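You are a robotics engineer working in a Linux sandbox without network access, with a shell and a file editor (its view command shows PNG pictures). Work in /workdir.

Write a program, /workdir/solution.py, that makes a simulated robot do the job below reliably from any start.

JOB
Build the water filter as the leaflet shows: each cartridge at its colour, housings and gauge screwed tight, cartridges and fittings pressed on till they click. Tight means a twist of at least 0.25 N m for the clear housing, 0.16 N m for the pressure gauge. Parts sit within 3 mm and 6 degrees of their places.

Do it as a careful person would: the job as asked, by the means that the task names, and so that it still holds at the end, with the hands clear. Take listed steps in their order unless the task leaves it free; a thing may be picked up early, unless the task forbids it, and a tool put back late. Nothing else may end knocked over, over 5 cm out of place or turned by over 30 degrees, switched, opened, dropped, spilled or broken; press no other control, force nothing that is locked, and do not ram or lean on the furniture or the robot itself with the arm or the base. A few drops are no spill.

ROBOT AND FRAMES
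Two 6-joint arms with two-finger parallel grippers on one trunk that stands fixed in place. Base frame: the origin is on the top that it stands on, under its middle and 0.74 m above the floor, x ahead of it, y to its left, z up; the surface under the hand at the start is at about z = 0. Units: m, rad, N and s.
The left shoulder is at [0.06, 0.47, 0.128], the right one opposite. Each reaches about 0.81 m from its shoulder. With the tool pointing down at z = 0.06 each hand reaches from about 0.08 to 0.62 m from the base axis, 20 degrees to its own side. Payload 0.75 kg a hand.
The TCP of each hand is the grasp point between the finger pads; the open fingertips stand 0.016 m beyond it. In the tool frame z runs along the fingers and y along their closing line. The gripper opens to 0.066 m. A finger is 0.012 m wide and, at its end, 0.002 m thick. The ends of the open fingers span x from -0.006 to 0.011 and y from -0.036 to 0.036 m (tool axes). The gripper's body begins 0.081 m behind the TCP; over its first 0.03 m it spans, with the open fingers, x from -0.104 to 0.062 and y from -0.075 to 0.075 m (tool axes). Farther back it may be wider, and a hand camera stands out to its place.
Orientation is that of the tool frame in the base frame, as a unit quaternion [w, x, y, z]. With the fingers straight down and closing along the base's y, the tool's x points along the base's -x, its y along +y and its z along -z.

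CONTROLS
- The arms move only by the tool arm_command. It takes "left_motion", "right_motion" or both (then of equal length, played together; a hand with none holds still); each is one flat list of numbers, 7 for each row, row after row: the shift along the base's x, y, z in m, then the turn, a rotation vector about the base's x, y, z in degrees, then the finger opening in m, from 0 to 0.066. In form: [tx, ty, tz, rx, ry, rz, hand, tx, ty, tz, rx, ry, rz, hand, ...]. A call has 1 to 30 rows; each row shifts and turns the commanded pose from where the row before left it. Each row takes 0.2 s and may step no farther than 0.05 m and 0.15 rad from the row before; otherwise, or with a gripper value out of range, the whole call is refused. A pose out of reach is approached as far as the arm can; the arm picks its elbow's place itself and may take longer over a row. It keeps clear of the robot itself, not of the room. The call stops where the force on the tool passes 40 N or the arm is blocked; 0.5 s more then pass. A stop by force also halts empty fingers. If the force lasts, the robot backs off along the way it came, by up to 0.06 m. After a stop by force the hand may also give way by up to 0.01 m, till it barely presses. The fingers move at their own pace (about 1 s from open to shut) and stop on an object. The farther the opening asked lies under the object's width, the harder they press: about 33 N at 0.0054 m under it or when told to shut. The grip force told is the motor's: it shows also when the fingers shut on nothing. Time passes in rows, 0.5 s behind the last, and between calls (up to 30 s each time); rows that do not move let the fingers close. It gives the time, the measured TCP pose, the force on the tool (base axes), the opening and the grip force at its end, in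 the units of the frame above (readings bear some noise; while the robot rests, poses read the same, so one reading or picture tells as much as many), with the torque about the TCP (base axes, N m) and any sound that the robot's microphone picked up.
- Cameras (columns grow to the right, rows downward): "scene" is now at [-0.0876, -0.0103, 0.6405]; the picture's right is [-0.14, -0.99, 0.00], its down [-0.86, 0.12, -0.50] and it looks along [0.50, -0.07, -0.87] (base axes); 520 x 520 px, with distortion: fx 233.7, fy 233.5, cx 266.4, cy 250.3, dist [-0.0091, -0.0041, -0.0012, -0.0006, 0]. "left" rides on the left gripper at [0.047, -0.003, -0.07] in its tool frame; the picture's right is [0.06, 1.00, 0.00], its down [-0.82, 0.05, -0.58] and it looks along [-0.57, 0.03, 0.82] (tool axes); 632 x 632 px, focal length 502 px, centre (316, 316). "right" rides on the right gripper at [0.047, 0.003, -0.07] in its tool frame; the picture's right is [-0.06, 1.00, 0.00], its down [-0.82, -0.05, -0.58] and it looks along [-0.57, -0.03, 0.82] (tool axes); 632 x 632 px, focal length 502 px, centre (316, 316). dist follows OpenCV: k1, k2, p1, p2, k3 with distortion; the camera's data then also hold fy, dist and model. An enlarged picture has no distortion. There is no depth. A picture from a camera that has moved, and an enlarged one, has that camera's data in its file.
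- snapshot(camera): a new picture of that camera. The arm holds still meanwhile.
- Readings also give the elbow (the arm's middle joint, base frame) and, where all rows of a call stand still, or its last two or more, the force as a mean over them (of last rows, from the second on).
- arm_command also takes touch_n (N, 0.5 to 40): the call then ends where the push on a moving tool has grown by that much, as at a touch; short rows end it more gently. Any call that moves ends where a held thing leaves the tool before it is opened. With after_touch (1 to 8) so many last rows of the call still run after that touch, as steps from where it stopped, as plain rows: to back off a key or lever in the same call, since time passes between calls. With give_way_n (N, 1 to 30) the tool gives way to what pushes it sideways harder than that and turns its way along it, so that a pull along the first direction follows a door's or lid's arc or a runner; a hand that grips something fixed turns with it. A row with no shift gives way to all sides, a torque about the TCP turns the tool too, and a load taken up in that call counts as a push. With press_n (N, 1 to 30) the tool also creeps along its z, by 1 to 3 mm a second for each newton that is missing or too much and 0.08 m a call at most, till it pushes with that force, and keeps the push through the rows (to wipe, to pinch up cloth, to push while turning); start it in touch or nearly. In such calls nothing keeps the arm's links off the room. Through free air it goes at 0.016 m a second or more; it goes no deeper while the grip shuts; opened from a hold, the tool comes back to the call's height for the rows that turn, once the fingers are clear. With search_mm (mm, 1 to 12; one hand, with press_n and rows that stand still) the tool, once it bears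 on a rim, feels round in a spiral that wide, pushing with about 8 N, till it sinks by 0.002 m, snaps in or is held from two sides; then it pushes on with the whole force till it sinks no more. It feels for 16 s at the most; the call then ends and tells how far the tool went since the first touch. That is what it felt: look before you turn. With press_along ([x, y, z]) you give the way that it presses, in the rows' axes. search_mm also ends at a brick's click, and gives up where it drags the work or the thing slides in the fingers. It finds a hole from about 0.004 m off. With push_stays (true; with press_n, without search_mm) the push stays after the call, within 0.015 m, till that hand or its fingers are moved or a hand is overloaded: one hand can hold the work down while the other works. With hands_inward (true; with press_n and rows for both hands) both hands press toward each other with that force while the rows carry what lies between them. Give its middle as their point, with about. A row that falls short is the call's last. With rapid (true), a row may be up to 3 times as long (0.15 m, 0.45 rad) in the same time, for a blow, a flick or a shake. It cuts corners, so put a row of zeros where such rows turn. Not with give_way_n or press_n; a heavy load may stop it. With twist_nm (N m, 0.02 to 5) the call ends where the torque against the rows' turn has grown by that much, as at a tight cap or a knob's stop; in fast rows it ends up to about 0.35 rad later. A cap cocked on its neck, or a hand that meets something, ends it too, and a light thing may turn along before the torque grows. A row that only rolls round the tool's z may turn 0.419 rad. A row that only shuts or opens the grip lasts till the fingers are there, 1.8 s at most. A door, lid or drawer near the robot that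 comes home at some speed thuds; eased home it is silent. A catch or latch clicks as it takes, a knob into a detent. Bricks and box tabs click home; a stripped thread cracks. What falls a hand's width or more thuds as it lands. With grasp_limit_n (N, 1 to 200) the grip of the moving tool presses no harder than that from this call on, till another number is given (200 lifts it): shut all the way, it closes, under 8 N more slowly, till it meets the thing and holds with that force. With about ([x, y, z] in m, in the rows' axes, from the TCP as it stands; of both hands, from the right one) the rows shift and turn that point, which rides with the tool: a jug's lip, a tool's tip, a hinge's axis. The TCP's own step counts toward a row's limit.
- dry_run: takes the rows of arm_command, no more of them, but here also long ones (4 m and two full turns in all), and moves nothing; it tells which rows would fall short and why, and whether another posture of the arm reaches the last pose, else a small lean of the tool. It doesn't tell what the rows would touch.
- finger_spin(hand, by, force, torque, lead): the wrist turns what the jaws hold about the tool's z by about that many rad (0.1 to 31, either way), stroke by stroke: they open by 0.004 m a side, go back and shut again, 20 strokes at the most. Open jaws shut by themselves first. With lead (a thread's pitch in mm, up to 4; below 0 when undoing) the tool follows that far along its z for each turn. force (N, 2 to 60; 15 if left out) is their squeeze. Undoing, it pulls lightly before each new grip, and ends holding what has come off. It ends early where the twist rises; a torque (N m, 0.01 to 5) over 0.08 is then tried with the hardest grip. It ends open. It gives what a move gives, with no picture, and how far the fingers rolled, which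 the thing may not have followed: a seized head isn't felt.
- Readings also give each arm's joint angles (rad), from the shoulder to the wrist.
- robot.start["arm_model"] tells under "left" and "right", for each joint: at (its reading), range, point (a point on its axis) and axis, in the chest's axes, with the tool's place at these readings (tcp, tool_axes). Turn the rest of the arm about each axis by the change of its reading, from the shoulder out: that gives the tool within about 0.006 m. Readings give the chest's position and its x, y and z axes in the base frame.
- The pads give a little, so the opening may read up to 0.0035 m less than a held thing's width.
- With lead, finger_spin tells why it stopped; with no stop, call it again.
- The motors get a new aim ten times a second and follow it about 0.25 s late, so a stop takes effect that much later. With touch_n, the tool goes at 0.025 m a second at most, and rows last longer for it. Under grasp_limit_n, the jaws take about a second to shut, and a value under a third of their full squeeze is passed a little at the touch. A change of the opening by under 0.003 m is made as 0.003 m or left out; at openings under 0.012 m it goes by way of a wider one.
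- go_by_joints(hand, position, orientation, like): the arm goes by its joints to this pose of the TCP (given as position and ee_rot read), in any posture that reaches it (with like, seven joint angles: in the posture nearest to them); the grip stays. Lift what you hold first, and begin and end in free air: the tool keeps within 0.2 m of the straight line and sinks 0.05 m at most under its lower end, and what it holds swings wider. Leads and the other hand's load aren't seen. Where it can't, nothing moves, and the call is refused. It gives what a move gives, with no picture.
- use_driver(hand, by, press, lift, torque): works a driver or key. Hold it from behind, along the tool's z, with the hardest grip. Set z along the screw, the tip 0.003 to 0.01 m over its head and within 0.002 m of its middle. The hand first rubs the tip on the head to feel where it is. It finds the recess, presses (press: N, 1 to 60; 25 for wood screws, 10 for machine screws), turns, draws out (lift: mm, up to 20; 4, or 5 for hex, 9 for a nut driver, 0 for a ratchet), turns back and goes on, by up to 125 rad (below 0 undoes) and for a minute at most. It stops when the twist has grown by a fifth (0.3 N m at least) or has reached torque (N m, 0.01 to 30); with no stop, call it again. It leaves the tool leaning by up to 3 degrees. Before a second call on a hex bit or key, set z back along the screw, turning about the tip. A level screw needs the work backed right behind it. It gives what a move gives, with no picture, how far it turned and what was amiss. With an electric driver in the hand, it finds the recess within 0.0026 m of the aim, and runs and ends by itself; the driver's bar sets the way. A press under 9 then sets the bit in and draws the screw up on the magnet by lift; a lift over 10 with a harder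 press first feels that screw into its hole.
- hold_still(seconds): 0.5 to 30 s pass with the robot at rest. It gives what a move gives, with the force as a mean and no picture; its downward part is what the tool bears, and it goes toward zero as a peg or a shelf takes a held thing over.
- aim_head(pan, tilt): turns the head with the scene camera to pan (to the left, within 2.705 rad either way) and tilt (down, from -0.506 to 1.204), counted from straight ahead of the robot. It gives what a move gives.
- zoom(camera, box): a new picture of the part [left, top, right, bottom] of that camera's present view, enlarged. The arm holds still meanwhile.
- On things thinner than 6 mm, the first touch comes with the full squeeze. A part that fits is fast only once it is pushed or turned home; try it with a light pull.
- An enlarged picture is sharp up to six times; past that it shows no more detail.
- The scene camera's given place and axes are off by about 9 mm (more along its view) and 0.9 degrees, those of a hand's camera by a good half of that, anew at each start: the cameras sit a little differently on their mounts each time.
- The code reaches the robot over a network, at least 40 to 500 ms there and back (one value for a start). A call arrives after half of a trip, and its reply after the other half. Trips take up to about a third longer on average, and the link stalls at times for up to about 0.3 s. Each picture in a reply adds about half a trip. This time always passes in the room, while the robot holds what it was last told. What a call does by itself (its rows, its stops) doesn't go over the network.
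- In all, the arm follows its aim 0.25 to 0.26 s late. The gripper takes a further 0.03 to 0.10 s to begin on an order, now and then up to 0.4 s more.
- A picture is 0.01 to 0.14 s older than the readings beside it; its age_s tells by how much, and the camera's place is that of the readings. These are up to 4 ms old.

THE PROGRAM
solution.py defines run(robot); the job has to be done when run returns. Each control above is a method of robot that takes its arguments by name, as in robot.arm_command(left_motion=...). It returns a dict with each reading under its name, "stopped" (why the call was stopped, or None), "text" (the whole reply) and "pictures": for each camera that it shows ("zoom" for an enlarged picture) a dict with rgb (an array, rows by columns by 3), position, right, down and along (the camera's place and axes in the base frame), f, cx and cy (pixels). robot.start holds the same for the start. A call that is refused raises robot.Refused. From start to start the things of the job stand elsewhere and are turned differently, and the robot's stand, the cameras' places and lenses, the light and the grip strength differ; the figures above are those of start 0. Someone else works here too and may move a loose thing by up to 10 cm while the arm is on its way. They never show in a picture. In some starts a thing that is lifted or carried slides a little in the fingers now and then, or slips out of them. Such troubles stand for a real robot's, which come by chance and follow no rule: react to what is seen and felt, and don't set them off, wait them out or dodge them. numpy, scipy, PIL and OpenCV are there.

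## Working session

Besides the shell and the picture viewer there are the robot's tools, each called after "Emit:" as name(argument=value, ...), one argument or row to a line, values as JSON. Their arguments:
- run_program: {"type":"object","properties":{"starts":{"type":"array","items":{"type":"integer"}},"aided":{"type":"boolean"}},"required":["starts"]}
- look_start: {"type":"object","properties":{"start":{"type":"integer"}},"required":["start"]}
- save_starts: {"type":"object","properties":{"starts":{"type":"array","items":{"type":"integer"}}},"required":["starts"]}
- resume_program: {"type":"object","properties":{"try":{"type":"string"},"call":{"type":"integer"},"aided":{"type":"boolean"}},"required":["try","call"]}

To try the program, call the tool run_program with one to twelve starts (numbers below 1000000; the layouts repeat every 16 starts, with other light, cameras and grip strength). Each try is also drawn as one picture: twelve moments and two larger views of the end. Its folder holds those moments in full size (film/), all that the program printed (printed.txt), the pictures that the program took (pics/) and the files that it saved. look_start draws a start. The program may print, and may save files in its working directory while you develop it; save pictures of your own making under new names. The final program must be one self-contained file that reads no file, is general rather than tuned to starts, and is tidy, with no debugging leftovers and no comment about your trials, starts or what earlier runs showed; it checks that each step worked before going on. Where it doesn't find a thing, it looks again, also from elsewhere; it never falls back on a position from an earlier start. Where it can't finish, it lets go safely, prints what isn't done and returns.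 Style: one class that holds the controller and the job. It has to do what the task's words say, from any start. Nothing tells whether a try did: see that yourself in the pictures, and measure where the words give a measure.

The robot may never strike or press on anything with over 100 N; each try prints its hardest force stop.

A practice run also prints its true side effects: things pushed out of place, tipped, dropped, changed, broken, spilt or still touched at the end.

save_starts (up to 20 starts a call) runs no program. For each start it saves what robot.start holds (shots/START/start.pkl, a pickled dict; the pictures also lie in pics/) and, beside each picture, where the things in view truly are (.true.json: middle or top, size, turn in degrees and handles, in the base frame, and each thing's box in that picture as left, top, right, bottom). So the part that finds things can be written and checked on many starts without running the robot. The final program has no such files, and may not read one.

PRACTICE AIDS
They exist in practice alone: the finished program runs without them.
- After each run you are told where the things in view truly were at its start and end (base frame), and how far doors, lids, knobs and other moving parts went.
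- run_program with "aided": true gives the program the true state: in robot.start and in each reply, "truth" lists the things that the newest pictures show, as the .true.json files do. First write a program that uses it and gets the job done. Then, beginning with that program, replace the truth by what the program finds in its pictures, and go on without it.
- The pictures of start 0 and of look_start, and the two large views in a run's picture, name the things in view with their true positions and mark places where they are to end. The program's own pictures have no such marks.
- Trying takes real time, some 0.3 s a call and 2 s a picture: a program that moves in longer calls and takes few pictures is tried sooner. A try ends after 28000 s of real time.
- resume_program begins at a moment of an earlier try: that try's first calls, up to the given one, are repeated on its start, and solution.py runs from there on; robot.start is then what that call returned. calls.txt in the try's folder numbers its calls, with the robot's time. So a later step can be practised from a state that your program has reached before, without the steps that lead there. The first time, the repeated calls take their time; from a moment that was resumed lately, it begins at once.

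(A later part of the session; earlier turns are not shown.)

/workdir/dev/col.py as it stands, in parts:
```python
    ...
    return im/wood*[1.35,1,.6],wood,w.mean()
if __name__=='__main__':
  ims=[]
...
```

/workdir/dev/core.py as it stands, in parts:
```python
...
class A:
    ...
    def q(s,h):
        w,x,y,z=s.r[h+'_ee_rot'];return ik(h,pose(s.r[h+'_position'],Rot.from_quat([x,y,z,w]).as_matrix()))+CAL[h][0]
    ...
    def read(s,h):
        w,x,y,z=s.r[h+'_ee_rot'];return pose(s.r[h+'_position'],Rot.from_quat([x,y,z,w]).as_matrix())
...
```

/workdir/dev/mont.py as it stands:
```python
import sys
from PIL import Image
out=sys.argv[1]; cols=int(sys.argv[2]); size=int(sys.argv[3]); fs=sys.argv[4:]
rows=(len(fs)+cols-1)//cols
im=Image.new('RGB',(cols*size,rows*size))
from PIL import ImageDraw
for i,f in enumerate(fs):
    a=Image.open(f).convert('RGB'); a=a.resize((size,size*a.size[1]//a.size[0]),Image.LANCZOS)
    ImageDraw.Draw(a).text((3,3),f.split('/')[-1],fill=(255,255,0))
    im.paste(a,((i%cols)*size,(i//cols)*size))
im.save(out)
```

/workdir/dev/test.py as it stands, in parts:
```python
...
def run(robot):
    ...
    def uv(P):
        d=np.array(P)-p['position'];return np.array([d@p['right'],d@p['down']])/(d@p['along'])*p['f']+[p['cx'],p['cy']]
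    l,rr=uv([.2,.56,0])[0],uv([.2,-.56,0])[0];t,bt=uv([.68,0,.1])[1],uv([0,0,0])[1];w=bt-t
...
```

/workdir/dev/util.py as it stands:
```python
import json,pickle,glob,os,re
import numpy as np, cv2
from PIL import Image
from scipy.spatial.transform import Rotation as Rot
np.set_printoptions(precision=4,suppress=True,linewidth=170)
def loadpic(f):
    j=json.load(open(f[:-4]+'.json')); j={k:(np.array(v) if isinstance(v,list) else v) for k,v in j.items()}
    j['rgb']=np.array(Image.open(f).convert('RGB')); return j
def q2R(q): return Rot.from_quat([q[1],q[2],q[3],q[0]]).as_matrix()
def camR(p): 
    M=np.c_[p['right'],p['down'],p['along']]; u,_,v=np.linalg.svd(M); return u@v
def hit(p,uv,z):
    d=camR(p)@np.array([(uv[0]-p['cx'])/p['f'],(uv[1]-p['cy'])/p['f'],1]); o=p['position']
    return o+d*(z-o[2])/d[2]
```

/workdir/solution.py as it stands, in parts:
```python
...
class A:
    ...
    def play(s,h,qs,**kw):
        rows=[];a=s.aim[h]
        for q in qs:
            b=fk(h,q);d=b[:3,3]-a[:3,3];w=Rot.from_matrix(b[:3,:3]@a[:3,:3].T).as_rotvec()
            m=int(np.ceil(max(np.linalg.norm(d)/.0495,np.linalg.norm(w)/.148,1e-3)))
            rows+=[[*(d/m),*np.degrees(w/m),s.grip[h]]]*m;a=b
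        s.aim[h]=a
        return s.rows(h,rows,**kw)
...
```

View /workdir/dev/a.png

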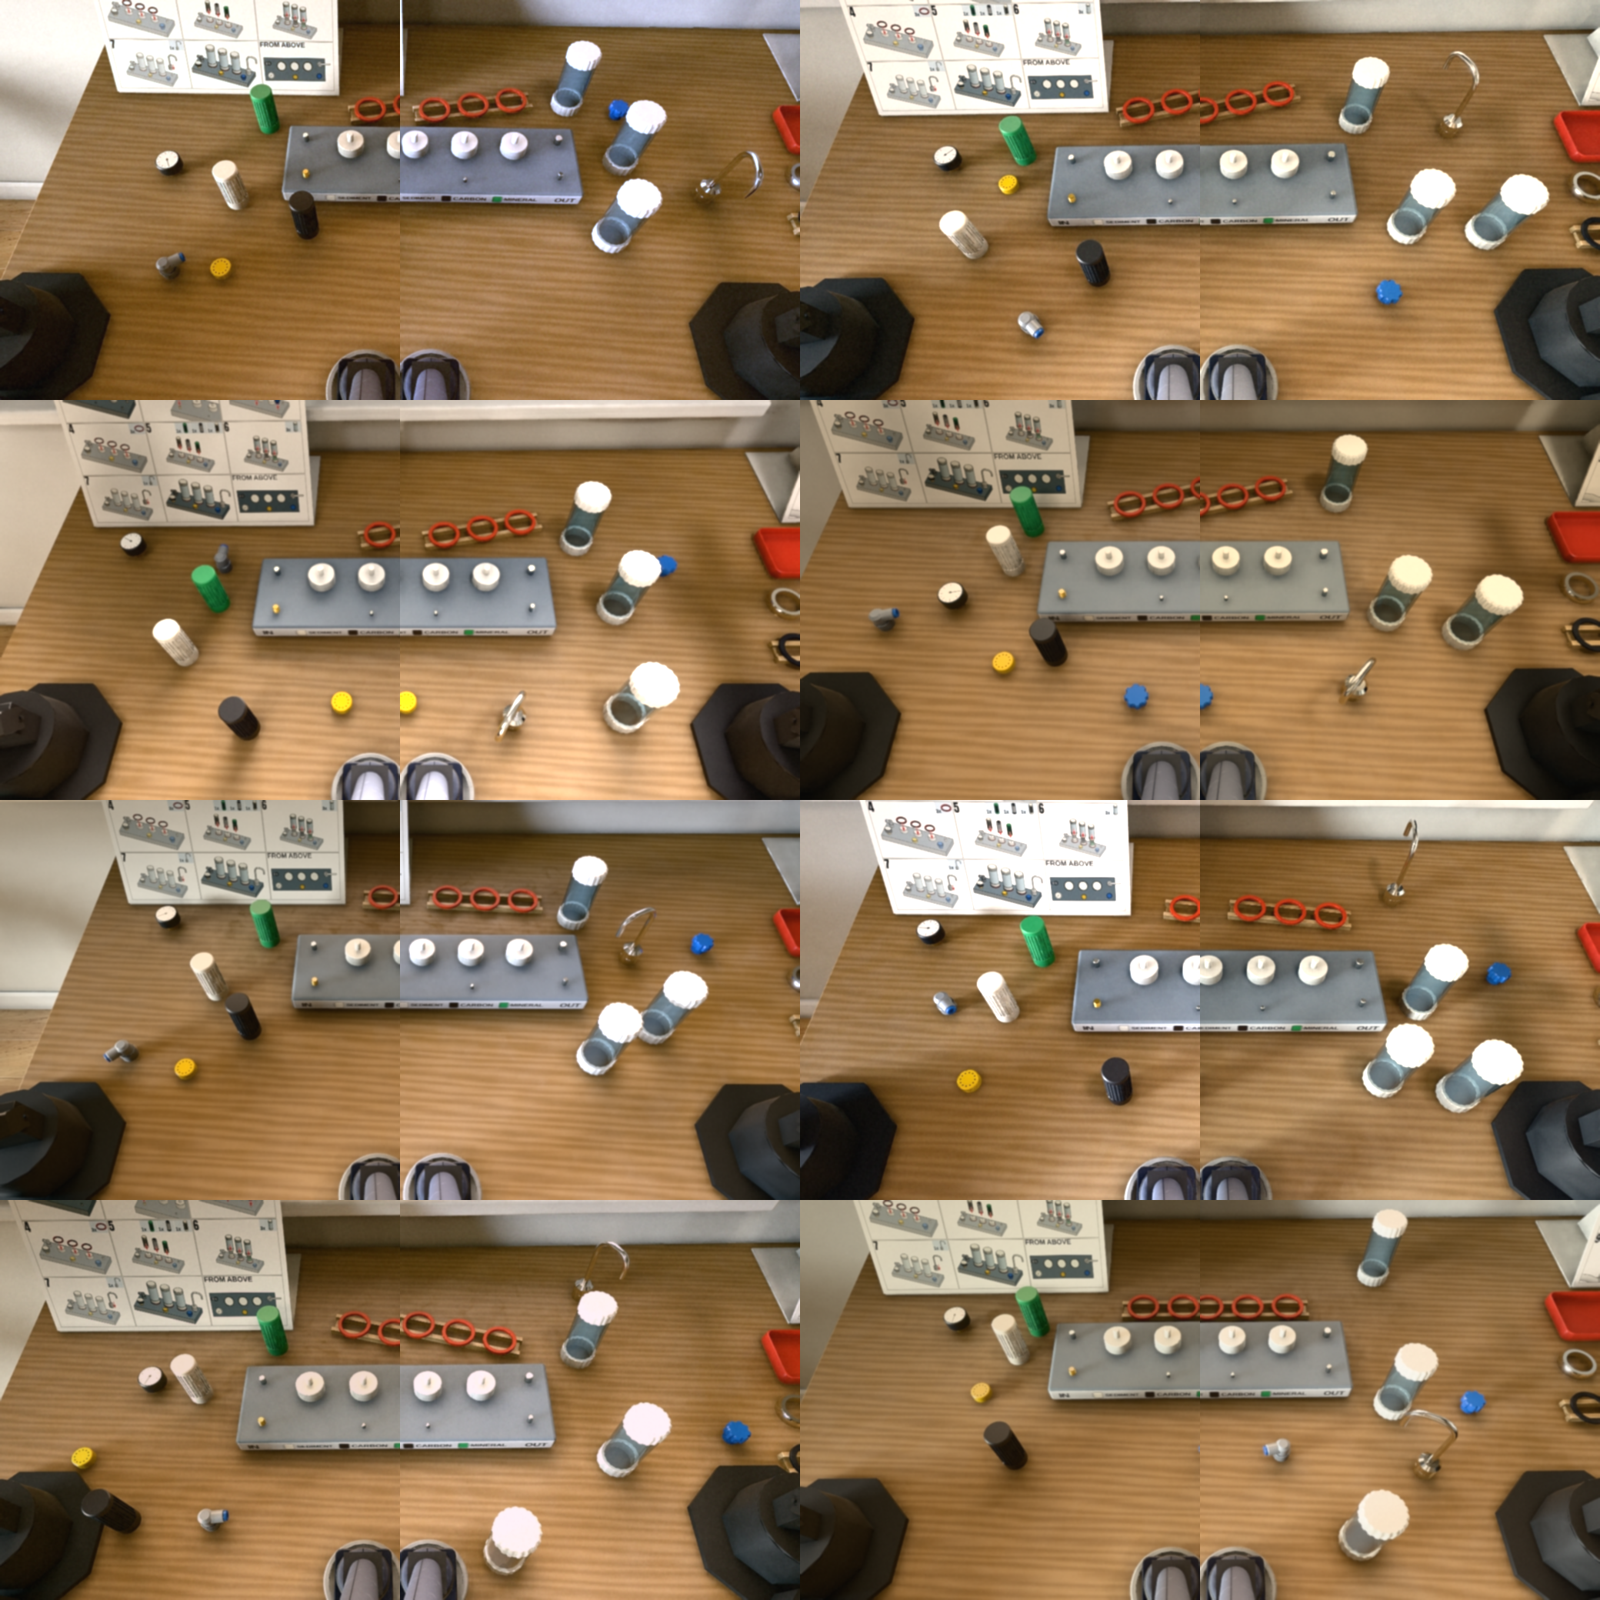

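```bash
cd /workdir
cat > src/a_geometry.py <<'E'
"""Builds the three-stage water filter with both arms."""
import itertools
from types import SimpleNamespace

import cv2
import numpy as np
from scipy.ndimage import map_coordinates, maximum_filter
from scipy.optimize import least_squares
from scipy.spatial.transform import Rotation

rad, norm = np.radians, np.linalg.norm
X, Y, Z = np.eye(3)


# ---------------------------------------------------------------- geometry

def turn(vector):
    return Rotation.from_rotvec(vector).as_matrix()


def pose(position=(0, 0, 0), axes=np.eye(3)):
    T = np.eye(4)
    T[:3, :3], T[:3, 3] = axes, position
    return T


def inv(T):
    return pose(-T[:3, 3] @ T[:3, :3], T[:3, :3].T)


def place(T, points):
    """Points of a frame (or of a stack of frames) in the frame's parent."""
    return points @ np.swapaxes(T[..., :3, :3], -1, -2) + T[..., None, :3, 3]


def shifted(T, shift):
    return pose(T[:3, 3] + shift, T[:3, :3])


def turned(T, centre, vector):
    R = turn(vector)
    return pose(centre + R @ (T[:3, 3] - centre), R @ T[:3, :3])


def nudged(T, steps, axes=np.eye(3)):
    """T shifted and turned about its origin by each row of steps, given in these axes."""
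    steps = np.asarray(steps, float)
    out = np.broadcast_to(T, steps.shape[:-1] + (4, 4)).copy()
    out[..., :3, :3] = turn(steps[..., 3:] @ axes.T) @ T[:3, :3]
    out[..., :3, 3] += steps[..., :3] @ axes.T
    return out


def heading(vector):
    return np.arctan2(vector[1], vector[0])


def wrap(angle):
    return (angle + np.pi) % (2 * np.pi) - np.pi


def lean(T):
    return np.arccos(np.clip(T[2, 2], -1, 1))


def circle(radius, z=0.0, count=8):
    a = np.arange(count) * 2 * np.pi / count
    return np.c_[radius * np.cos(a), radius * np.sin(a), np.full(count, z)]


def grid(*axes):
    return np.array(list(itertools.product(*axes)), float)


# A shape is an array of cone frustums, one a row: end a, end b, radius at a, radius at b, bore.

def lathe(*sections, at=(0, 0), bore=0):
    """Upright frustums from (z0, z1, r0[, r1]) in mm."""
    return np.array([[*at, s[0], *at, s[1], s[2], s[-1], bore] for s in sections]) / 1000


def pipe(points, radius):
    """Cylinders along a line of points in mm."""
    return np.array([[*a, *b, radius, radius, 0] for a, b in zip(points, points[1:])]) / 1000


def moved(T, shape):
    return np.c_[place(T, shape[:, :3]), place(T, shape[:, 3:6]), shape[:, 6:]]


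def gap_to_shape(points, shape):
    """Signed distance from each point to the shape."""
    length = norm(shape[:, 3:6] - shape[:, :3], axis=1)
    d = points[..., None, :] - shape[:, :3]
    along = np.einsum('...ij,ij->...i', d, shape[:, 3:6] - shape[:, :3]) / length
    off = np.sqrt(np.maximum(np.einsum('...i,...i', d, d) - along ** 2, 0))
    side = off - shape[:, 6] - (shape[:, 7] - shape[:, 6]) * np.clip(along / length, 0, 1)
    side = np.maximum(side, np.where(shape[:, 8] > 0, shape[:, 8] - off, -1))
    end = np.maximum(-along, along - length)
    return (np.hypot(np.maximum(side, 0), np.maximum(end, 0)) + np.minimum(np.maximum(side, end), 0)).min(-1)


def gap_to_box(points, T, half):
    d = abs(place(inv(T), points) - half * Z) - half
    return norm(np.maximum(d, 0), axis=-1) + np.minimum(d.max(-1), 0)


# ---------------------------------------------------------------- the arms

SIDE = {'left': -1, 'right': 1}
SHOULDER = {hand: np.array([0.06, -0.47 * side, 0.128]) for hand, side in SIDE.items()}
UPPER_ARM, CRANK, FOREARM, WRIST = np.hypot(0.06, 0.3), np.arctan2(0.06, 0.3), 0.3, 0.1997
REACH = 0.598
PLAY = rad([0.12, 0.68, 0.38, 0.2, 0.27, 0.08])
WIDEST = 0.066


def about_y(a):
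    return np.array([[np.cos(a), 0, np.sin(a)], [0, 1, 0], [-np.sin(a), 0, np.cos(a)]])


def about_z(a):
    return np.array([[np.cos(a), -np.sin(a), 0], [np.sin(a), np.cos(a), 0], [0, 0, 1]])


def elbow_of(hand, q):
    return SHOULDER[hand] + UPPER_ARM * about_z(SIDE[hand] * q[0]) @ about_y(q[1] + CRANK)[:, 2]


def forward(hand, q):
    side = SIDE[hand]
    forearm = about_z(side * q[0]) @ about_y(q[1] + q[2])
    R = forearm @ about_z(side * q[3]) @ about_y(q[4]) @ about_z(side * q[5])
    return pose(elbow_of(hand, q) + FOREARM * forearm[:, 2] + WRIST * R[:, 2], R)


def stretch(hand, T):
    return norm(T[:3, 3] - WRIST * T[:3, 2] - SHOULDER[hand])


def inverse(hand, T):
    side, w = SIDE[hand], T[:3, 3] - WRIST * T[:3, 2] - SHOULDER[hand]
    cosine = (w @ w - UPPER_ARM ** 2 - FOREARM ** 2) / (2 * UPPER_ARM * FOREARM)
    bend = np.arccos(np.clip(cosine, -1, 0.9995))
    rise = np.arctan2(norm(w[:2]), w[2]) - np.arctan2(FOREARM * np.sin(bend), UPPER_ARM + FOREARM * np.cos(bend))
    M = (about_z(heading(w)) @ about_y(rise + bend)).T @ T[:3, :3]
    return np.array([side * heading(w), rise - CRANK, bend + CRANK, side * np.arctan2(M[1, 2], M[0, 2]),
                     np.arccos(np.clip(M[2, 2], -1, 1)), side * np.arctan2(M[2, 1], -M[2, 0])])


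def tool_pose(position, yaw, tilt=0.0):
    """Fingers down, closing across yaw, their tips leaning toward yaw by tilt."""
    return pose(position, about_z(yaw) @ about_y(np.pi - tilt))


def bearing(hand, position):
    return heading(position - SHOULDER[hand])


def finger_points(opening, side):
    """Points on one finger, in the tool frame."""
    back = np.array([-16, -8, 0, 10, 20, 30, 40, 55, 75])
    width = np.interp(back, [-16, 0, 20, 45, 55], [7, 12, 18, 26, 20])
    outer = np.interp(back, [-16, 0, 20, 40, 55], [3, 9, 19, 27, 30])
    return np.array([[x * w, side * (500 * opening + y), -b] for b, w, o in zip(back, width, outer)
                     for x in (-1, 0, 1) for y in (0, o)]) / 1000


PALM = np.vstack([grid([-22, 22], np.linspace(-76, 76, 9), [-75, -100]), grid([-35, 0, 35], [-20, 0, 20], [-75]),
                  grid([40, 62], [-12, 12], [-70, -95]), grid([-110, -85, -60], [-30, 0, 30], [-95, -140]),
                  circle(35, -130), circle(35, -170), circle(35, -210)]) / 1000


def hand_points(opening):
    return np.vstack([finger_points(opening, 1), finger_points(opening, -1), PALM])
E
cat > src/c_vision.py <<'E'


# ---------------------------------------------------------------- pictures

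def ramp(value, low, high):
    return np.clip((value - low) / (high - low), 0, 1)


def blur(image, sigma):
    return cv2.GaussianBlur(image, (0, 0), sigma)


def tints(rgb):
    """How much each pixel looks like each colour, with the wooden top as the colour reference."""
    image = blur(rgb, 1) + 6
    sample = image[::4, ::4].reshape(-1, 3)
    r, g, b = sample.T
    wood = sample[(r > 1.05 * g) & (r < 1.8 * g) & (g > 1.2 * b) & (g < 2.8 * b) & (g > 30)]
    reference = np.median(wood, 0) if len(wood) > 300 else np.array([135, 100, 60])
    r, g, b = np.moveaxis(image / reference * [1.35, 1, 0.6], 2, 0).astype('f4')
    red, green, blue = ramp(r / g, 1.7, 2.2), ramp(g / np.maximum(r, b), 1.15, 1.35), ramp(b / r, 1.5, 2.0)
    grey = ramp(b / r, 0.58, 0.72) * (1 - green) * (1 - blue)
    return dict(red=red, green=green, blue=blue, grey=grey, white=grey * ramp(b, 0.75, 1.15),
                black=ramp(r, 0.85, 0.55) * ramp(b / r, 0.5, 0.62) * (1 - green) * (1 - blue),
                yellow=ramp(g / b, 2.2, 2.9) * ramp(r / g, 1.6, 1.4))


def make_view(picture):
    rgb = picture['rgb'].astype('f4')
    u, _, v = np.linalg.svd(np.c_[picture['right'], picture['down'], picture['along']])
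    shade = np.log(blur(rgb, 0.7) + 25)
    gx, gy = cv2.Sobel(shade, -1, 1, 0) / 8, cv2.Sobel(shade, -1, 0, 1) / 8
    return SimpleNamespace(T=pose(picture['position'], u @ v), f=picture['f'], shade=shade, tints=tints(rgb),
                           centre=np.array([picture['cx'], picture['cy']]), open=np.ones(rgb.shape[:2], 'u1'),
                           tensor=np.dstack([gx * gx - gy * gy, 2 * gx * gy, gx * gx + gy * gy]).sum(2, keepdims=True)
                           if False else np.dstack([(gx * gx - gy * gy).sum(2), (2 * gx * gy).sum(2), (gx * gx + gy * gy).sum(2)]))


def project(view, points, camera=None):
    p = place(inv(view.T if camera is None else camera), points)
    return p[..., :2] / np.maximum(p[..., 2:], 1e-3) * view.f + view.centre


def pick(view, image, pixels):
    """The image's values at these pixels, and which of them the view shows."""
    height, width = view.open.shape
    u, v = np.rint(pixels[..., 0]).astype(int), np.rint(pixels[..., 1]).astype(int)
    inside = (u > 1) & (u < width - 2) & (v > 1) & (v < height - 2)
    u, v = u.clip(0, width - 1), v.clip(0, height - 1)
    return image[v, u], inside & (view.open[v, u] > 0)


def in_sight(points, eye, shape):
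    way = (eye - points) / norm(eye - points, axis=1)[:, None]
    probes = points[:, None] + np.geomspace(0.001, 0.16, 22)[:, None] * way[:, None]
    return gap_to_shape(probes, shape).min(1) > -0.0002


def outline(model, eye, others=None):
    """Points and directions of the edges that a model shows to an eye, all in the model's frame."""
    points, ways = [model.lines[:, :3]], [model.lines[:, 3:]]
    for (*ends, ra, rb, bore), rims in zip(model.shape, model.rims):
        a, b = np.reshape(ends, (2, 3))
        length = norm(b - a)
        axis = (b - a) / length
        front = eye - a - (eye - a) @ axis * axis
        distance = norm(front)
        front, beside = front / distance, np.cross(axis, front / distance)
        for centre, radius in itertools.compress([(a, ra), (b, rb), (b, bore)], [*rims, bore > 0]):
            out = circle(1, count=int(np.clip(radius * 2200, 12, 48))) @ [front, beside, axis]
            points.append(centre + radius * out)
            ways.append(np.cross(axis, out))
        graze = (ra + (rb - ra) * ((eye - a) @ axis) / length) / distance
        if abs(graze) < 0.95:
            count = int(np.ceil(length / 0.004))
            for side in (-1, 1):
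                out = graze * front + side * np.sqrt(1 - graze ** 2) * beside
                run = b - a + (rb - ra) * out
                points.append(a + ra * out + np.outer((np.arange(count) + 0.5) / count, run))
                ways.append(np.tile(run / norm(run), (count, 1)))
    points, ways = np.vstack(points), np.vstack(ways)
    seen = in_sight(points, eye, model.shape if others is None else np.vstack([model.shape, others]))
    return points[seen], ways[seen]


def edges_of(view, model, T, others=None):
    back = inv(T)
    return outline(model, place(back, view.T[:3, 3])[0], None if others is None else moved(back, others))


def across(view, points, ways):
    """Where edge points show in the picture, and the edges' normals there."""
    pixels = project(view, points)
    way = project(view, points + 1e-4 * ways) - pixels
    return pixels, way[..., ::-1] * [1, -1] / np.maximum(norm(way, axis=-1, keepdims=True), 1e-9)


def edge_score(view, edges, poses, sigma):
    """For each pose, from -1 to 1: how well the picture's edges run along the model's."""
    tensor = blur(view.tensor, sigma)
    grain = tensor[..., :2] / (tensor[..., 2:] + 0.002 / sigma)
    points, ways = edges
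    pixels, n = across(view, place(poses, points), ways @ np.swapaxes(poses[..., :3, :3], -1, -2))
    found, shown = pick(view, grain, pixels)
    agree = found[..., 0] * (n[..., 0] ** 2 - n[..., 1] ** 2) + found[..., 1] * 2 * n[..., 0] * n[..., 1]
    return (agree * shown).sum(-1) / np.maximum(shown.sum(-1), max(12, model_share * len(points)))


model_share = 0.25


def colour_score(view, model, poses):
    """For each pose, up to 1: how well the picture's colours match the model's."""
    total = weights = 0
    for tint, weight, points in model.marks:
        found, shown = pick(view, view.tints[tint], project(view, place(poses, points)))
        total = total + weight * (found * shown).mean(-1)
        weights = weights + max(weight, 0) * np.maximum(shown.mean(-1), 0.4)
    return total / weights


def search(view, model, T, spans, axes=np.eye(3), others=None):
    """The pose within spans of T (three shifts, three turns) that matches the view best, and its score."""
    spans = np.array(spans, float)
    lever = np.r_[1, 1, 1, [norm(model.shape[:, :6].reshape(-1, 3), axis=1).max() + 0.01] * 3]
    pixel = norm(T[:3, 3] - view.T[:3, 3]) / view.f
    step = 1.5 * pixel
    while np.prod(2 * np.ceil(spans * lever / step) + 1) > 3000:
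        step *= 1.2
    while True:
        counts = np.ceil(spans * lever / step).astype(int)
        poses = nudged(T, grid(*[np.linspace(-s, s, 2 * n + 1) for s, n in zip(spans, counts)]), axes)
        score = edge_score(view, edges_of(view, model, T, others), poses, max(0.5 * step / pixel, 1))
        score = score + 0.5 * colour_score(view, model, poses) - 0.5
        T = poses[score.argmax()]
        if step < 1.6 * pixel:
            return T, score.max()
        spans, step = np.minimum(spans, 1.2 * step / lever), max(step / 2.5, 1.5 * pixel)


def match(view, model, T, width, others=None):
    """The model's edge points that have a picture edge within width pixels, with its place and normal."""
    points, ways = edges_of(view, model, T, others)
    pixels, n = across(view, place(T, points), ways @ T[:3, :3].T)
    offsets = np.arange(-width - 1, width + 1.1, 0.5)
    probes = pixels[:, None] + offsets[:, None] * n[:, None]
    values = np.stack([map_coordinates(view.shade[..., c], probes.T[::-1], order=1, mode='nearest').T
                       for c in range(3)], -1)
    slope = norm(values[:, 2:] - values[:, :-2], axis=-1)
    peak = (slope[:, 1:-1] >= slope[:, :-2]) & (slope[:, 1:-1] > slope[:, 2:])
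    k = (peak * slope[:, 1:-1] * np.exp(-(offsets[2:-2] / (width + 0.5)) ** 2)).argmax(1)
    rows = np.arange(len(k))
    low, top, high = (slope[rows, k + i] for i in range(3))
    offset = offsets[k + 2] + 0.25 * (low - high) / np.minimum(low - 2 * top + high, -1e-6)
    good = peak[rows, k] & (top > 0.03) & pick(view, view.open, probes)[1].all(1)
    return points[good], (pixels + offset[:, None] * n)[good], n[good]


def misfit(view, matches, T, camera=None):
    points, pixels, normals = matches
    return ((project(view, place(T, points), camera) - pixels) * normals).sum(1)


def refine(view, model, T, spreads, axes=np.eye(3), others=None):
    """T moved onto the picture's edges; spreads tell how far it may be off in each of the six ways."""
    spreads, x = np.array(spreads, float), np.zeros(6)
    for width in (4, 3, 2):
        matches = match(view, model, nudged(T, x * spreads, axes), width, others)
        x = least_squares(lambda x: np.r_[misfit(view, matches, nudged(T, x * spreads, axes)), x],
                          x, loss='cauchy', f_scale=width / 3).x
    return nudged(T, x * spreads, axes)
E
python3 - <<'E'
import re
s=open('/workdir/src/c_vision.py').read()
s=s.replace("""                           tensor=np.dstack([gx * gx - gy * gy, 2 * gx * gy, gx * gx + gy * gy]).sum(2, keepdims=True)
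                           if False else np.dstack([(gx * gx - gy * gy).sum(2), (2 * gx * gy).sum(2), (gx * gx + gy * gy).sum(2)]))""","""                           tensor=np.stack([gx * gx - gy * gy, 2 * gx * gy, gx * gx + gy * gy], -1).sum(2))""")
s=s.replace("max(12, model_share * len(points)))\n\n\nmodel_share = 0.25\n","max(12, len(points) / 4))\n")
open('/workdir/src/c_vision.py','w').write(s)
E
ls runs/007_start4/*.png runs/008_start4/*.png | xargs -n1 basename | tr '\n' ' '
```

```text
film.png g0.png g1.png g2.png gs0.png gs1.png gs2.png p_cartridgeb0.png p_cartridgeb1.png p_cartridgebs.png p_cartridgeg0.png p_cartridgeg1.png p_cartridgegs.png p_cartridgew0.png p_cartridgew1.png p_cartridgews.png p_elbowi0.png p_elbowi1.png p_elbowis.png p_gaugep0.png p_gaugep1.png p_gaugeps.png p_housingc0.png p_housingc1.png p_housingcs.png p_knobb0.png p_knobb1.png p_knobbs.png p_ringr0.png p_ringr1.png p_ringrs.png p_spouts0.png p_spouts1.png p_spoutss.png p_wheely0.png p_wheely1.png p_wheelys.png 009_shut.png 011_lift.png 019_over.png 021_touch.png 023_search.png 025_spin.png 027_spin.png 029_spin.png 032_end.png 039_shut.png 041_lift.png 049_over.png 051_touch.png 053_search.png 056_end.png 064_shut.png 066_lift.png 074_over.png 076_touch.png 078_search.png 081_end.png 092_shut.png 094_lift.png 100_over.png 102_touch.png 104_search.png 107_end.png film.png 
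```

```bash
cd /workdir; P=runs/007_start4; python3 dev/mont.py dev/a.png 4 400 $P/p_gaugep1.png $P/p_wheely1.png $P/p_knobb1.png $P/p_elbowi1.png $P/p_elbowi0.png $P/p_cartridgew1.png $P/p_cartridgeb1.png $P/p_housingc1.png $P/p_housingc0.png $P/p_spouts1.png $P/p_spouts0.png $P/p_ringr1.png
```

```text
(no output)
```

View /workdir/dev/a.png

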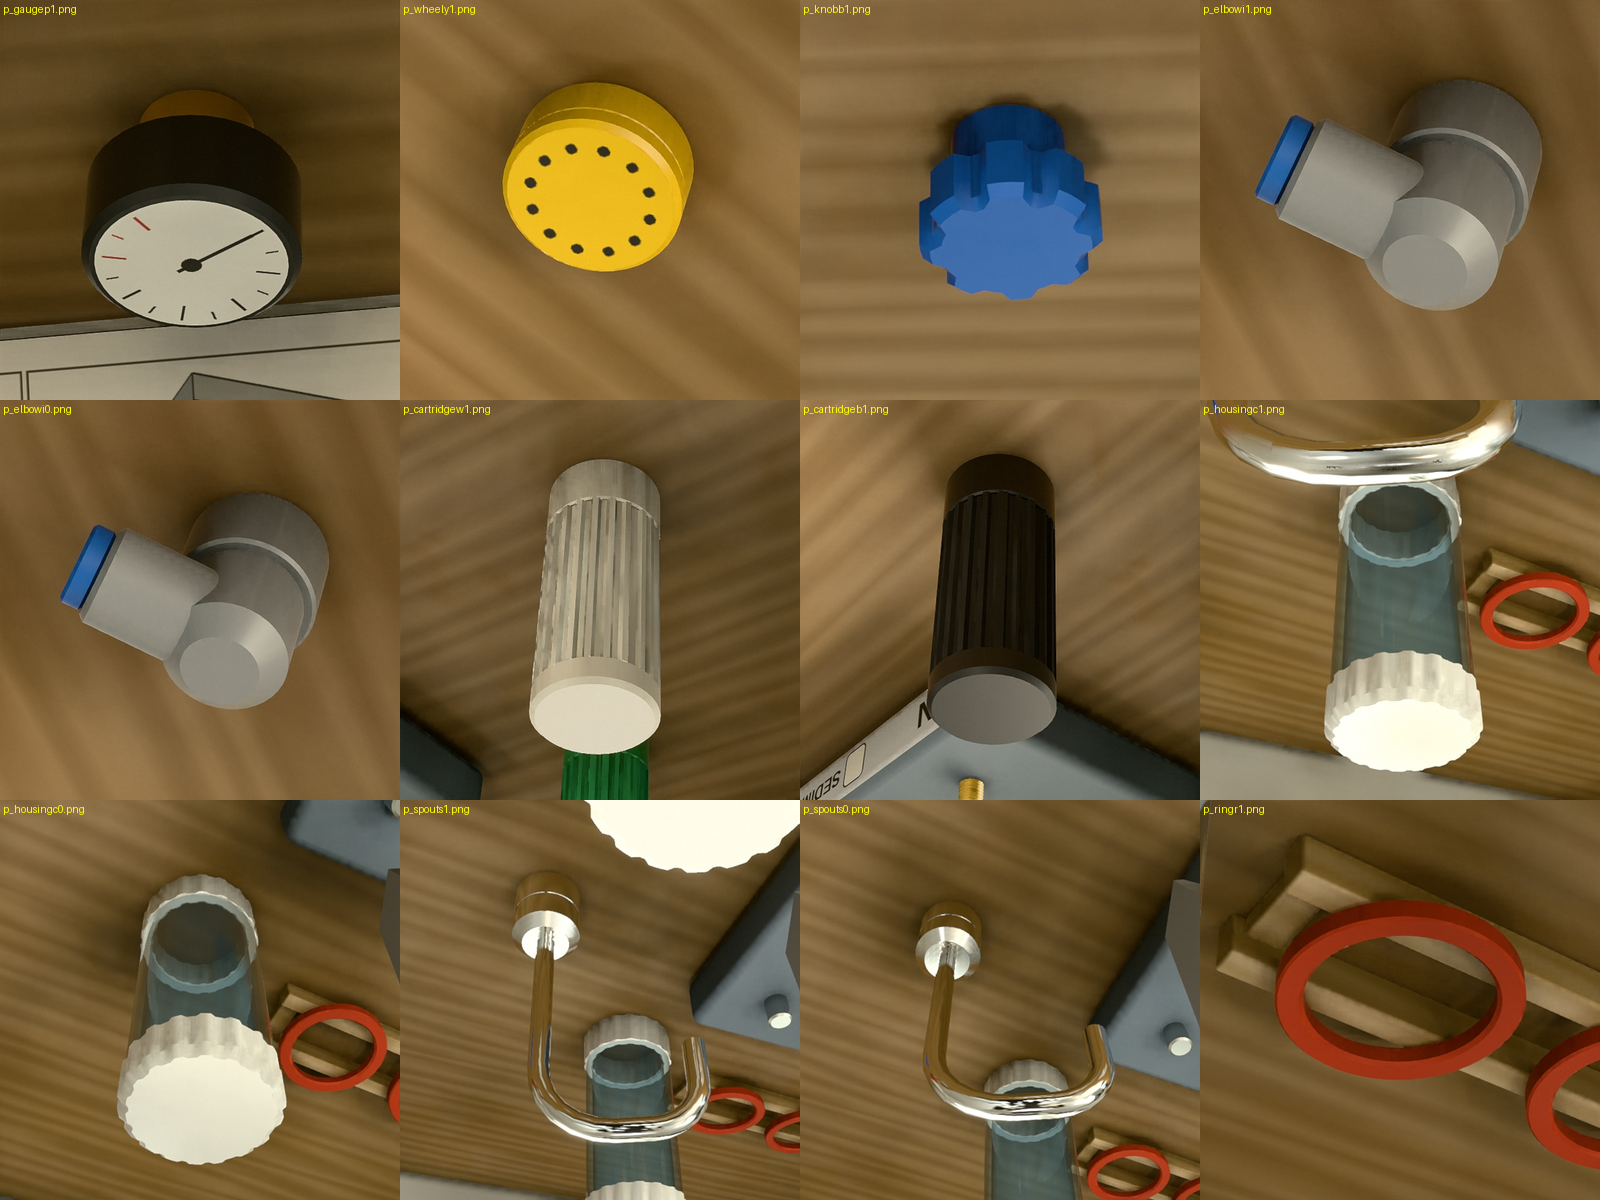

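```bash
cd /workdir; python3 - <<'E'
import pickle,glob,numpy as np
s=pickle.load(open('shots/0/start.pkl','rb'))
print([k for k in s])
for h in('left','right'):
    m=s['arm_model'][h]
    print(h,[ (j['range']) for j in (m['joints'] if 'joints' in m else m) ] if True else '')
for f in sorted(glob.glob('runs/*/log.pkl')):
    try: L=pickle.load(open(f,'rb'))
    except Exception as e: continue
    seen=set()
    for n,name,kw,d in L:
        if name in('dry_run',) and name not in seen: print(f,d);seen.add(name)
E
grep -l dry_run runs/*/solution.py; grep -h -i "dry\|fall short" runs/*/printed.txt | head -5 | cut -c1-400
```

```text
['stopped', 'text', 't', 'left_position', 'left_ee_rot', 'left_ft_force', 'left_wrist_torque', 'left_grip_width', 'left_grip_force', 'left_joint angles', 'left_elbow', 'right_position', 'right_ee_rot', 'right_ft_force', 'right_wrist_torque', 'right_grip_width', 'right_grip_force', 'right_joint angles', 'right_elbow', 'chest position', 'chest axes', 'head pan, tilt', 'pictures', 'arm_model']Traceback (most recent call last):
  File "<stdin>", line 6, in <module>
TypeError: string indices must be integers, not 'str'
```

```bash
cd /workdir; cat > src/b_models.py <<'E'


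# ---------------------------------------------------------------- the parts (mm; z up from each one's foot)

def model(shape, marks, rims=None, lines=np.zeros((0, 6)), **facts):
    """Marks are (colour, weight, points); rims tell which ends of each frustum show as an edge."""
    return SimpleNamespace(shape=shape, lines=lines, rims=rims or [(True, True)] * len(shape),
                           marks=[(tint, weight, np.array(points) / 1000) for tint, weight, points in marks], **facts)


def axis_points(*heights):
    return [(0, 0, z) for z in heights]


def cartridge(tint):
    return model(lathe((0, 18, 18), (18, 78, 17.5), (78, 86, 18), (86, 88, 18, 16)),
                 [(tint, 1, axis_points(10, 25, 40, 55)), (tint if tint != 'black' else 'grey', 1, circle(11, 88)),
                  (tint, -1, circle(25, 88))], rims=[(1, 0), (0, 0), (0, 0), (1, 1)])


NECK = [(31 - 31 * np.cos(a), 0, 105 + 31 * np.sin(a)) for a in np.linspace(0, np.pi, 11)]
PARTS = {
    'gauge': model(lathe((0, 12, 10.5), (12, 32.5, 20), (32.5, 34, 20, 18)),
                   [('white', 1, circle(10, 34)), ('white', -1, circle(23, 34))], rims=[(1, 0), (1, 0), (1, 1)]),
    'knob': model(lathe((0, 14, 12), (14, 25, 16), (25, 27, 16, 14)),
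                  [('blue', 1, circle(11, 27)), ('blue', -1, circle(26, 22))], rims=[(1, 0), (1, 0), (1, 1)]),
    'wheel': model(lathe((0, 11.5, 15), (11.5, 13, 15, 13.5)),
                   [('yellow', 1, circle(7, 13)), ('yellow', -1, circle(23, 10))], rims=[(1, 0), (1, 1)]),
    'elbow': model(np.vstack([lathe((0, 14, 12.5), (14, 32, 10), (32, 36, 10, 6)),
                              pipe([(5, 0, 26), (23.5, 0, 26)], 8.5), pipe([(23.5, 0, 26), (27.5, 0, 26)], 7)]),
                   [('grey', 1, axis_points(8, 20, 32) + [(14, 0, 26)]), ('blue', 0.5, [(26, 0, 32)]),
                    ('grey', -1, circle(38, 20))], rims=[(1, 1), (0, 0), (1, 1), (0, 1), (0, 1)]),
    'ring': model(lathe((0, 6, 28.5), bore=22.3),
                  [('red', 1, circle(25.5, 4, 16)), ('red', -1, circle(10, 4))]),
    'white cartridge': cartridge('white'),
    'black cartridge': cartridge('black'),
    'green cartridge': cartridge('green'),
    'housing': model(lathe((0, 18, 27), (18, 108, 25), (108, 126, 27), (126, 128, 27, 25)),
                     [('white', 1, circle(20, 128)), ('white', -1, circle(45, 128))], rims=[(1, 1), (0, 0), (1, 0), (1, 0)]),
    'spout': model(np.vstack([lathe((0, 24, 16), (24, 30, 16, 10)), pipe([(0, 0, 30), *NECK, (62, 0, 88)], 5)]),
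                   [('grey', 1, circle(7, 30))], rims=[(1, 0), (1, 1)] + [(0, 0)] * 11 + [(0, 1)]),
}

PLATE = np.array([0.07, 0.19, 0.0165])
SOCKETS = [(20, 82), (20, 0), (20, -82)]
STUDS = {'gauge': (-38, 152, 4, 46), 'elbow': (35, 158, 4.4, 46.5), 'wheel': (-46, 0, 3, 39.5),
         'knob': (-38, -152, 3.7, 45.5), 'spout': (35, -158, 5.4, 46.5)}
BASE = model(
    np.vstack([lathe((33, 52, 21.5), (52, 53, 21.5, 20.5), (53, 69, 5), at=at) for at in SOCKETS]
              + [lathe((33, top, radius), at=(x, y)) for x, y, radius, top in STUDS.values()]),
    [('white', 1, [(x, y + d, 53) for x, y in SOCKETS for d in (-13, 13)]),
     ('grey', 2, grid([-55, 0, 55], [-175, -120, -41, 41, 120, 175], [33])),
     ('grey', -1, [*grid([-100, 110], [-150, -50, 50, 150], [0]), *grid([-30, 30], [-225, 225], [0])])],
    rims=[(1, 0), (1, 0), (0, 1)] * 3 + [(0, 1)] * 5,
    lines=np.vstack([grid([-0.07, 0.07], np.linspace(-0.18, 0.18, 37), [0.032], [0], [1], [0]),
                     grid(np.linspace(-0.06, 0.06, 13), [-0.19, 0.19], [0.032], [1], [0], [0])]))
E
cat > dev/harness.py <<'E'


import pickle, time, traceback
np.set_printoptions(precision=4, suppress=True, linewidth=150)
class Recorder:
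    def __init__(s, robot): s._r = robot; s.log = []; s.start = robot.start; s.Refused = robot.Refused; s.log.append(('start', {}, s.pack(robot.start)))
    def pack(s, r):
        d = dict(r); d['pictures'] = {c: dict(p, rgb=cv2.imencode('.png', p['rgb'])[1]) for c, p in r.get('pictures', {}).items()}; return d
    def __getattr__(s, name):
        def f(**kw):
            try: r = getattr(s._r, name)(**kw)
            except s.Refused as e: s.log.append((name, kw, str(e))); raise
            s.log.append((name, kw, s.pack(r))); return r
        return f
_run = run
def run(robot):
    rec = Recorder(robot); t = time.process_time()
    try: _run(rec)
    except Exception: print(traceback.format_exc()[-700:])
    finally: pickle.dump(rec.log, open('log.pkl', 'wb')); print('cpu %.0f' % (time.process_time() - t))
E
cat > dev/t1.py <<'E'
import sys;sys.path.insert(0,'/workdir/dev')
exec(''.join(open('/workdir/src/'+f).read() for f in('a_geometry.py','b_models.py','c_vision.py')))
from util import loadpic,glob,Image
import time
def draw(im,view,m,T,col=(255,0,255),others=None,k=1):
    for u in project(view,place(T,edges_of(view,m,T,others)[0])): cv2.circle(im,tuple(((u+.5)*k).astype(int).clip(-9999,9999).tolist()),1,col,-1)
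def findbase(v):
    P=nudged(np.eye(4),grid(np.arange(.1,.6,.01),np.arange(-.3,.3,.01),[0],[0],[0],rad(np.arange(-30,31,6))))
    s=colour_score(v,BASE,P);T,sc=search(v,BASE,P[s.argmax()],[.02,.02,0,0,0,.08]);return T,sc,s.max()
if __name__=='__main__':
  for s in range(16,24):
    f=glob.glob(f'/workdir/runs/016_start{s}/pics/005_scene.png')[0];p=loadpic(f);t=time.time();v=make_view(p);T,sc,c=findbase(v);print(s,T[:2,3].round(3),np.degrees(heading(T[:3,0])).round(1),round(sc,2),round(c,2),round(time.time()-t,2))
E
python3 dev/t1.py
```

```text
16 [ 0.37 -0.05] -1.5 0.51 1.0 0.27
17 [0.325 0.   ] 1.5 0.55 1.0 0.24
18 [ 0.305 -0.005] 1.5 0.55 0.98 0.22
19 [0.338 0.01 ] 0.0 0.53 1.0 0.28
20 [ 0.352 -0.06 ] -1.1 0.49 1.0 0.29
21 [ 0.314 -0.042] -1.1 0.6 1.0 0.31
22 [0.288 0.01 ] 1.1 0.53 1.0 0.26
23 [0.378 0.002] 1.1 0.48 0.98 0.26
```

```bash
cd /workdir; cat > src/d_arm.py <<'E'


# ---------------------------------------------------------------- the robot at work

class Setback(Exception):
    """A step did not go as planned."""


class FilterBuilder:
    def __init__(self, robot):
        self.robot = robot
        self.reading = dict(robot.start)
        self.arms = {hand: SimpleNamespace(offsets=np.zeros(6), mount=np.zeros(6), aim=self.read(hand),
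                                           bias=np.zeros(6), opening=WIDEST, load=None, hold=None) for hand in SIDE}
        self.scene_error = np.zeros(6)
        self.base = None
        self.parts = []

    # ------------------------------------------------------------ moving

    def call(self, control, **arguments):
        reply = getattr(self.robot, control)(**arguments)
        self.reading.update(reply)
        return reply

    def read(self, hand):
        return pose(self.reading[hand + '_position'],
                    Rotation.from_quat(np.roll(self.reading[hand + '_ee_rot'], -1)).as_matrix())

    def joints(self, hand):
        return inverse(hand, self.read(hand)) + self.arms[hand].offsets

    def tool(self, hand):
        return forward(hand, self.joints(hand))

    def width(self, hand):
        return self.reading[hand + '_grip_width']

    def forget_aim(self, hand):
        self.arms[hand].aim, self.arms[hand].bias = self.read(hand), np.zeros(6)

    def send(self, hand, rows, **options):
        """Plays rows; a stop, a short row or a press leaves the robot's aim where the hand is."""
        for i in range(0, len(rows), 30):
            reply = self.call('arm_command', **{hand + '_motion': np.ravel(rows[i:i + 30]).tolist()}, **options)
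            if reply['stopped'] or 'out of reach' in reply['text']:
                self.forget_aim(hand)
                reply['stopped'] = reply['stopped'] or 'out of reach'
                break
        if 'press_n' in options:
            self.forget_aim(hand)
        return reply

    def wait(self, hand, rows=1, **options):
        return self.send(hand, [[0] * 6 + [self.arms[hand].opening]] * rows, **options)

    def fingers(self, hand, opening):
        self.arms[hand].opening = opening
        self.wait(hand)

    def lag(self, hand):
        return inverse(hand, self.arms[hand].aim) - inverse(hand, self.read(hand))

    @staticmethod
    def line(hand, q, goals, step):
        """Joint angles along straight lines of the TCP through the goals."""
        path = [q]
        for goal in goals:
            q, end = path[-1], inverse(hand, goal)
            start = forward(hand, q)[:3, 3]
            count = int(np.ceil(max(norm(goal[:3, 3] - start) / step, abs(end - q).max() / 0.13, 1e-3)))
            path += [inverse(hand, pose(start + (goal[:3, 3] - start) * t, forward(hand, q + (end - q) * t)[:3, :3]))
                     for t in np.arange(1, count + 1) / count]
        return path

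    def move(self, hand, *goals, step=0.04, **options):
        """Moves through the goals, leading each joint by its sag and by its friction play."""
        arm = self.arms[hand]
        path = self.line(hand, self.joints(hand), goals, step)
        if step > 0.008:
            path[-1:] = [path[-2] + (path[-1] - path[-2]) * t for t in (0.55, 0.88, 1)]
        lag, rows = self.lag(hand), []
        for before, q in zip(path, path[1:]):
            way = q - before
            lag = lag + (arm.bias + np.sign(way) * PLAY - lag) * ramp(abs(way), 0, rad(0.06)) ** 2
            aim = forward(hand, q - arm.offsets + lag)
            shift = aim[:3, 3] - arm.aim[:3, 3]
            spin = Rotation.from_matrix(aim[:3, :3] @ arm.aim[:3, :3].T).as_rotvec()
            count = int(np.ceil(max(norm(shift) / 0.0495, norm(spin) / 0.148, 1e-3)))
            rows += [[*shift / count, *np.degrees(spin) / count, arm.opening]] * count
            arm.aim = aim
        stopped = self.send(hand, rows, **options)['stopped']
        if stopped and 'touch_n' not in options:
            raise Setback(f'the {hand} arm stopped: {stopped}')
        lag = self.lag(hand)
        arm.bias = np.clip(arm.bias, lag - PLAY, lag + PLAY)
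        if step <= 0.008 and not stopped:
            sliding = (self.joints(hand) - path[0]) * np.sign(way) > rad(0.1)
            arm.bias[sliding] = (lag - np.sign(way) * PLAY)[sliding]
        return stopped

    def settle(self, hand, goal, tolerance=0.001, tries=4):
        """Creeps to the goal till the readings agree with it; gives the error that is left."""
        for _ in range(tries):
            self.move(hand, goal, step=0.004)
            error = self.tool(hand)[:3, 3] - goal[:3, 3]
            if norm(error * [1, 1, 0.6]) < tolerance:
                break
        return error
E
cat > dev/test.py <<'E'
def run(robot):
    b=FilterBuilder(robot)
    park=lambda h:tool_pose([.24,-.5*SIDE[h],.27],0)
    for h in SIDE:
        T=b.tool(h);b.move(h,shifted(T,Z*max(0,.26-T[2,3])),park(h))
    b.call('aim_head',pan=0.,tilt=1.05)
    v=make_view(b.call('snapshot',camera='scene')['pictures']['scene'])
    P=nudged(np.eye(4),grid(np.arange(.1,.6,.01),np.arange(-.3,.3,.01),[0],[0],[0],rad(np.arange(-30,31,6))))
    B,sc=search(v,BASE,P[colour_score(v,BASE,P).argmax()],[.02,.02,0,0,0,.08]);c=B[:3,3]+.04*Z
    (l,_),(r,_),(_,t),(_,bt)=project(v,np.array([[.2,.56,0],[.2,-.56,0],[.68,0,.1],[0,0,0]]));w=bt-t;tr=[]
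    for x in(l,r-w): tr+=b.call('zoom',camera='scene',box=[float(v) for v in(x,t,x+w,bt)])['truth']
    u=project(v,c)[0];b.call('zoom',camera='scene',box=[float(v) for v in(*(u-70),*(u+70))])
    def look(h,tg,yaw,tilt,z):
        R=tool_pose(tg,bearing(h,tg)+rad(yaw),rad(tilt))[:3,:3];a=R@[-.57,0,.82];o=R@[.047,0,-.07]
        G=pose(tg-(tg[2]-o[2]-z)/a[2]*a-o,R)
        if stretch(h,G)>.595 or np.hypot(*G[:2,3])<.17 or norm((G[:3,3]-SHOULDER[h])[:2])<.2 or G[0,3]>.45 or G[0,3]<.1: return
        b.move(h,G);b.wait(h,2);return b.call('snapshot',camera=h)
    for h in SIDE:
        for dy,yaw,tilt,z in[(0,0,0,.26),(.05,-65,0,.21),(.05,-40,20,.2),(0,0,25,.2),(.05,45,15,.22),(.07,80,0,.21),(.1,10,-22,.22),(.15,125,0,.21),(.15,-120,0,.21)]:
            look(h,c+[0,-dy*SIDE[h],0],yaw,tilt,z)
        seen=set()
        for t in tr:
            p=np.array(t['centre'])
            if t['name'] in seen or not re.search('cartridge$|gauge|knob|wheel|elbow|seal|housing|spout',t['name']) or 'valve' in t['name'] or (p[1]>.06)!=(h=='left'): continue
            seen.add(t['name'])
            for yaw,tilt in[(0,0),(0,-15),(70,0),(-70,0),(180,0)]:
                r=look(h,p,yaw,tilt,.19)
                if r:
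                    if 'ZOOM' in globals(): b.call('zoom',camera=h,box=[166,166,466,466])
                    break
        b.move(h,shifted(b.tool(h),.03*Z),park(h))
import re
ZOOM=1
E
cat src/a_geometry.py src/b_models.py src/c_vision.py src/d_arm.py dev/test.py dev/harness.py > solution.py; python3 -c "import ast;ast.parse(open('solution.py').read())"
```

```text
(no output)
```

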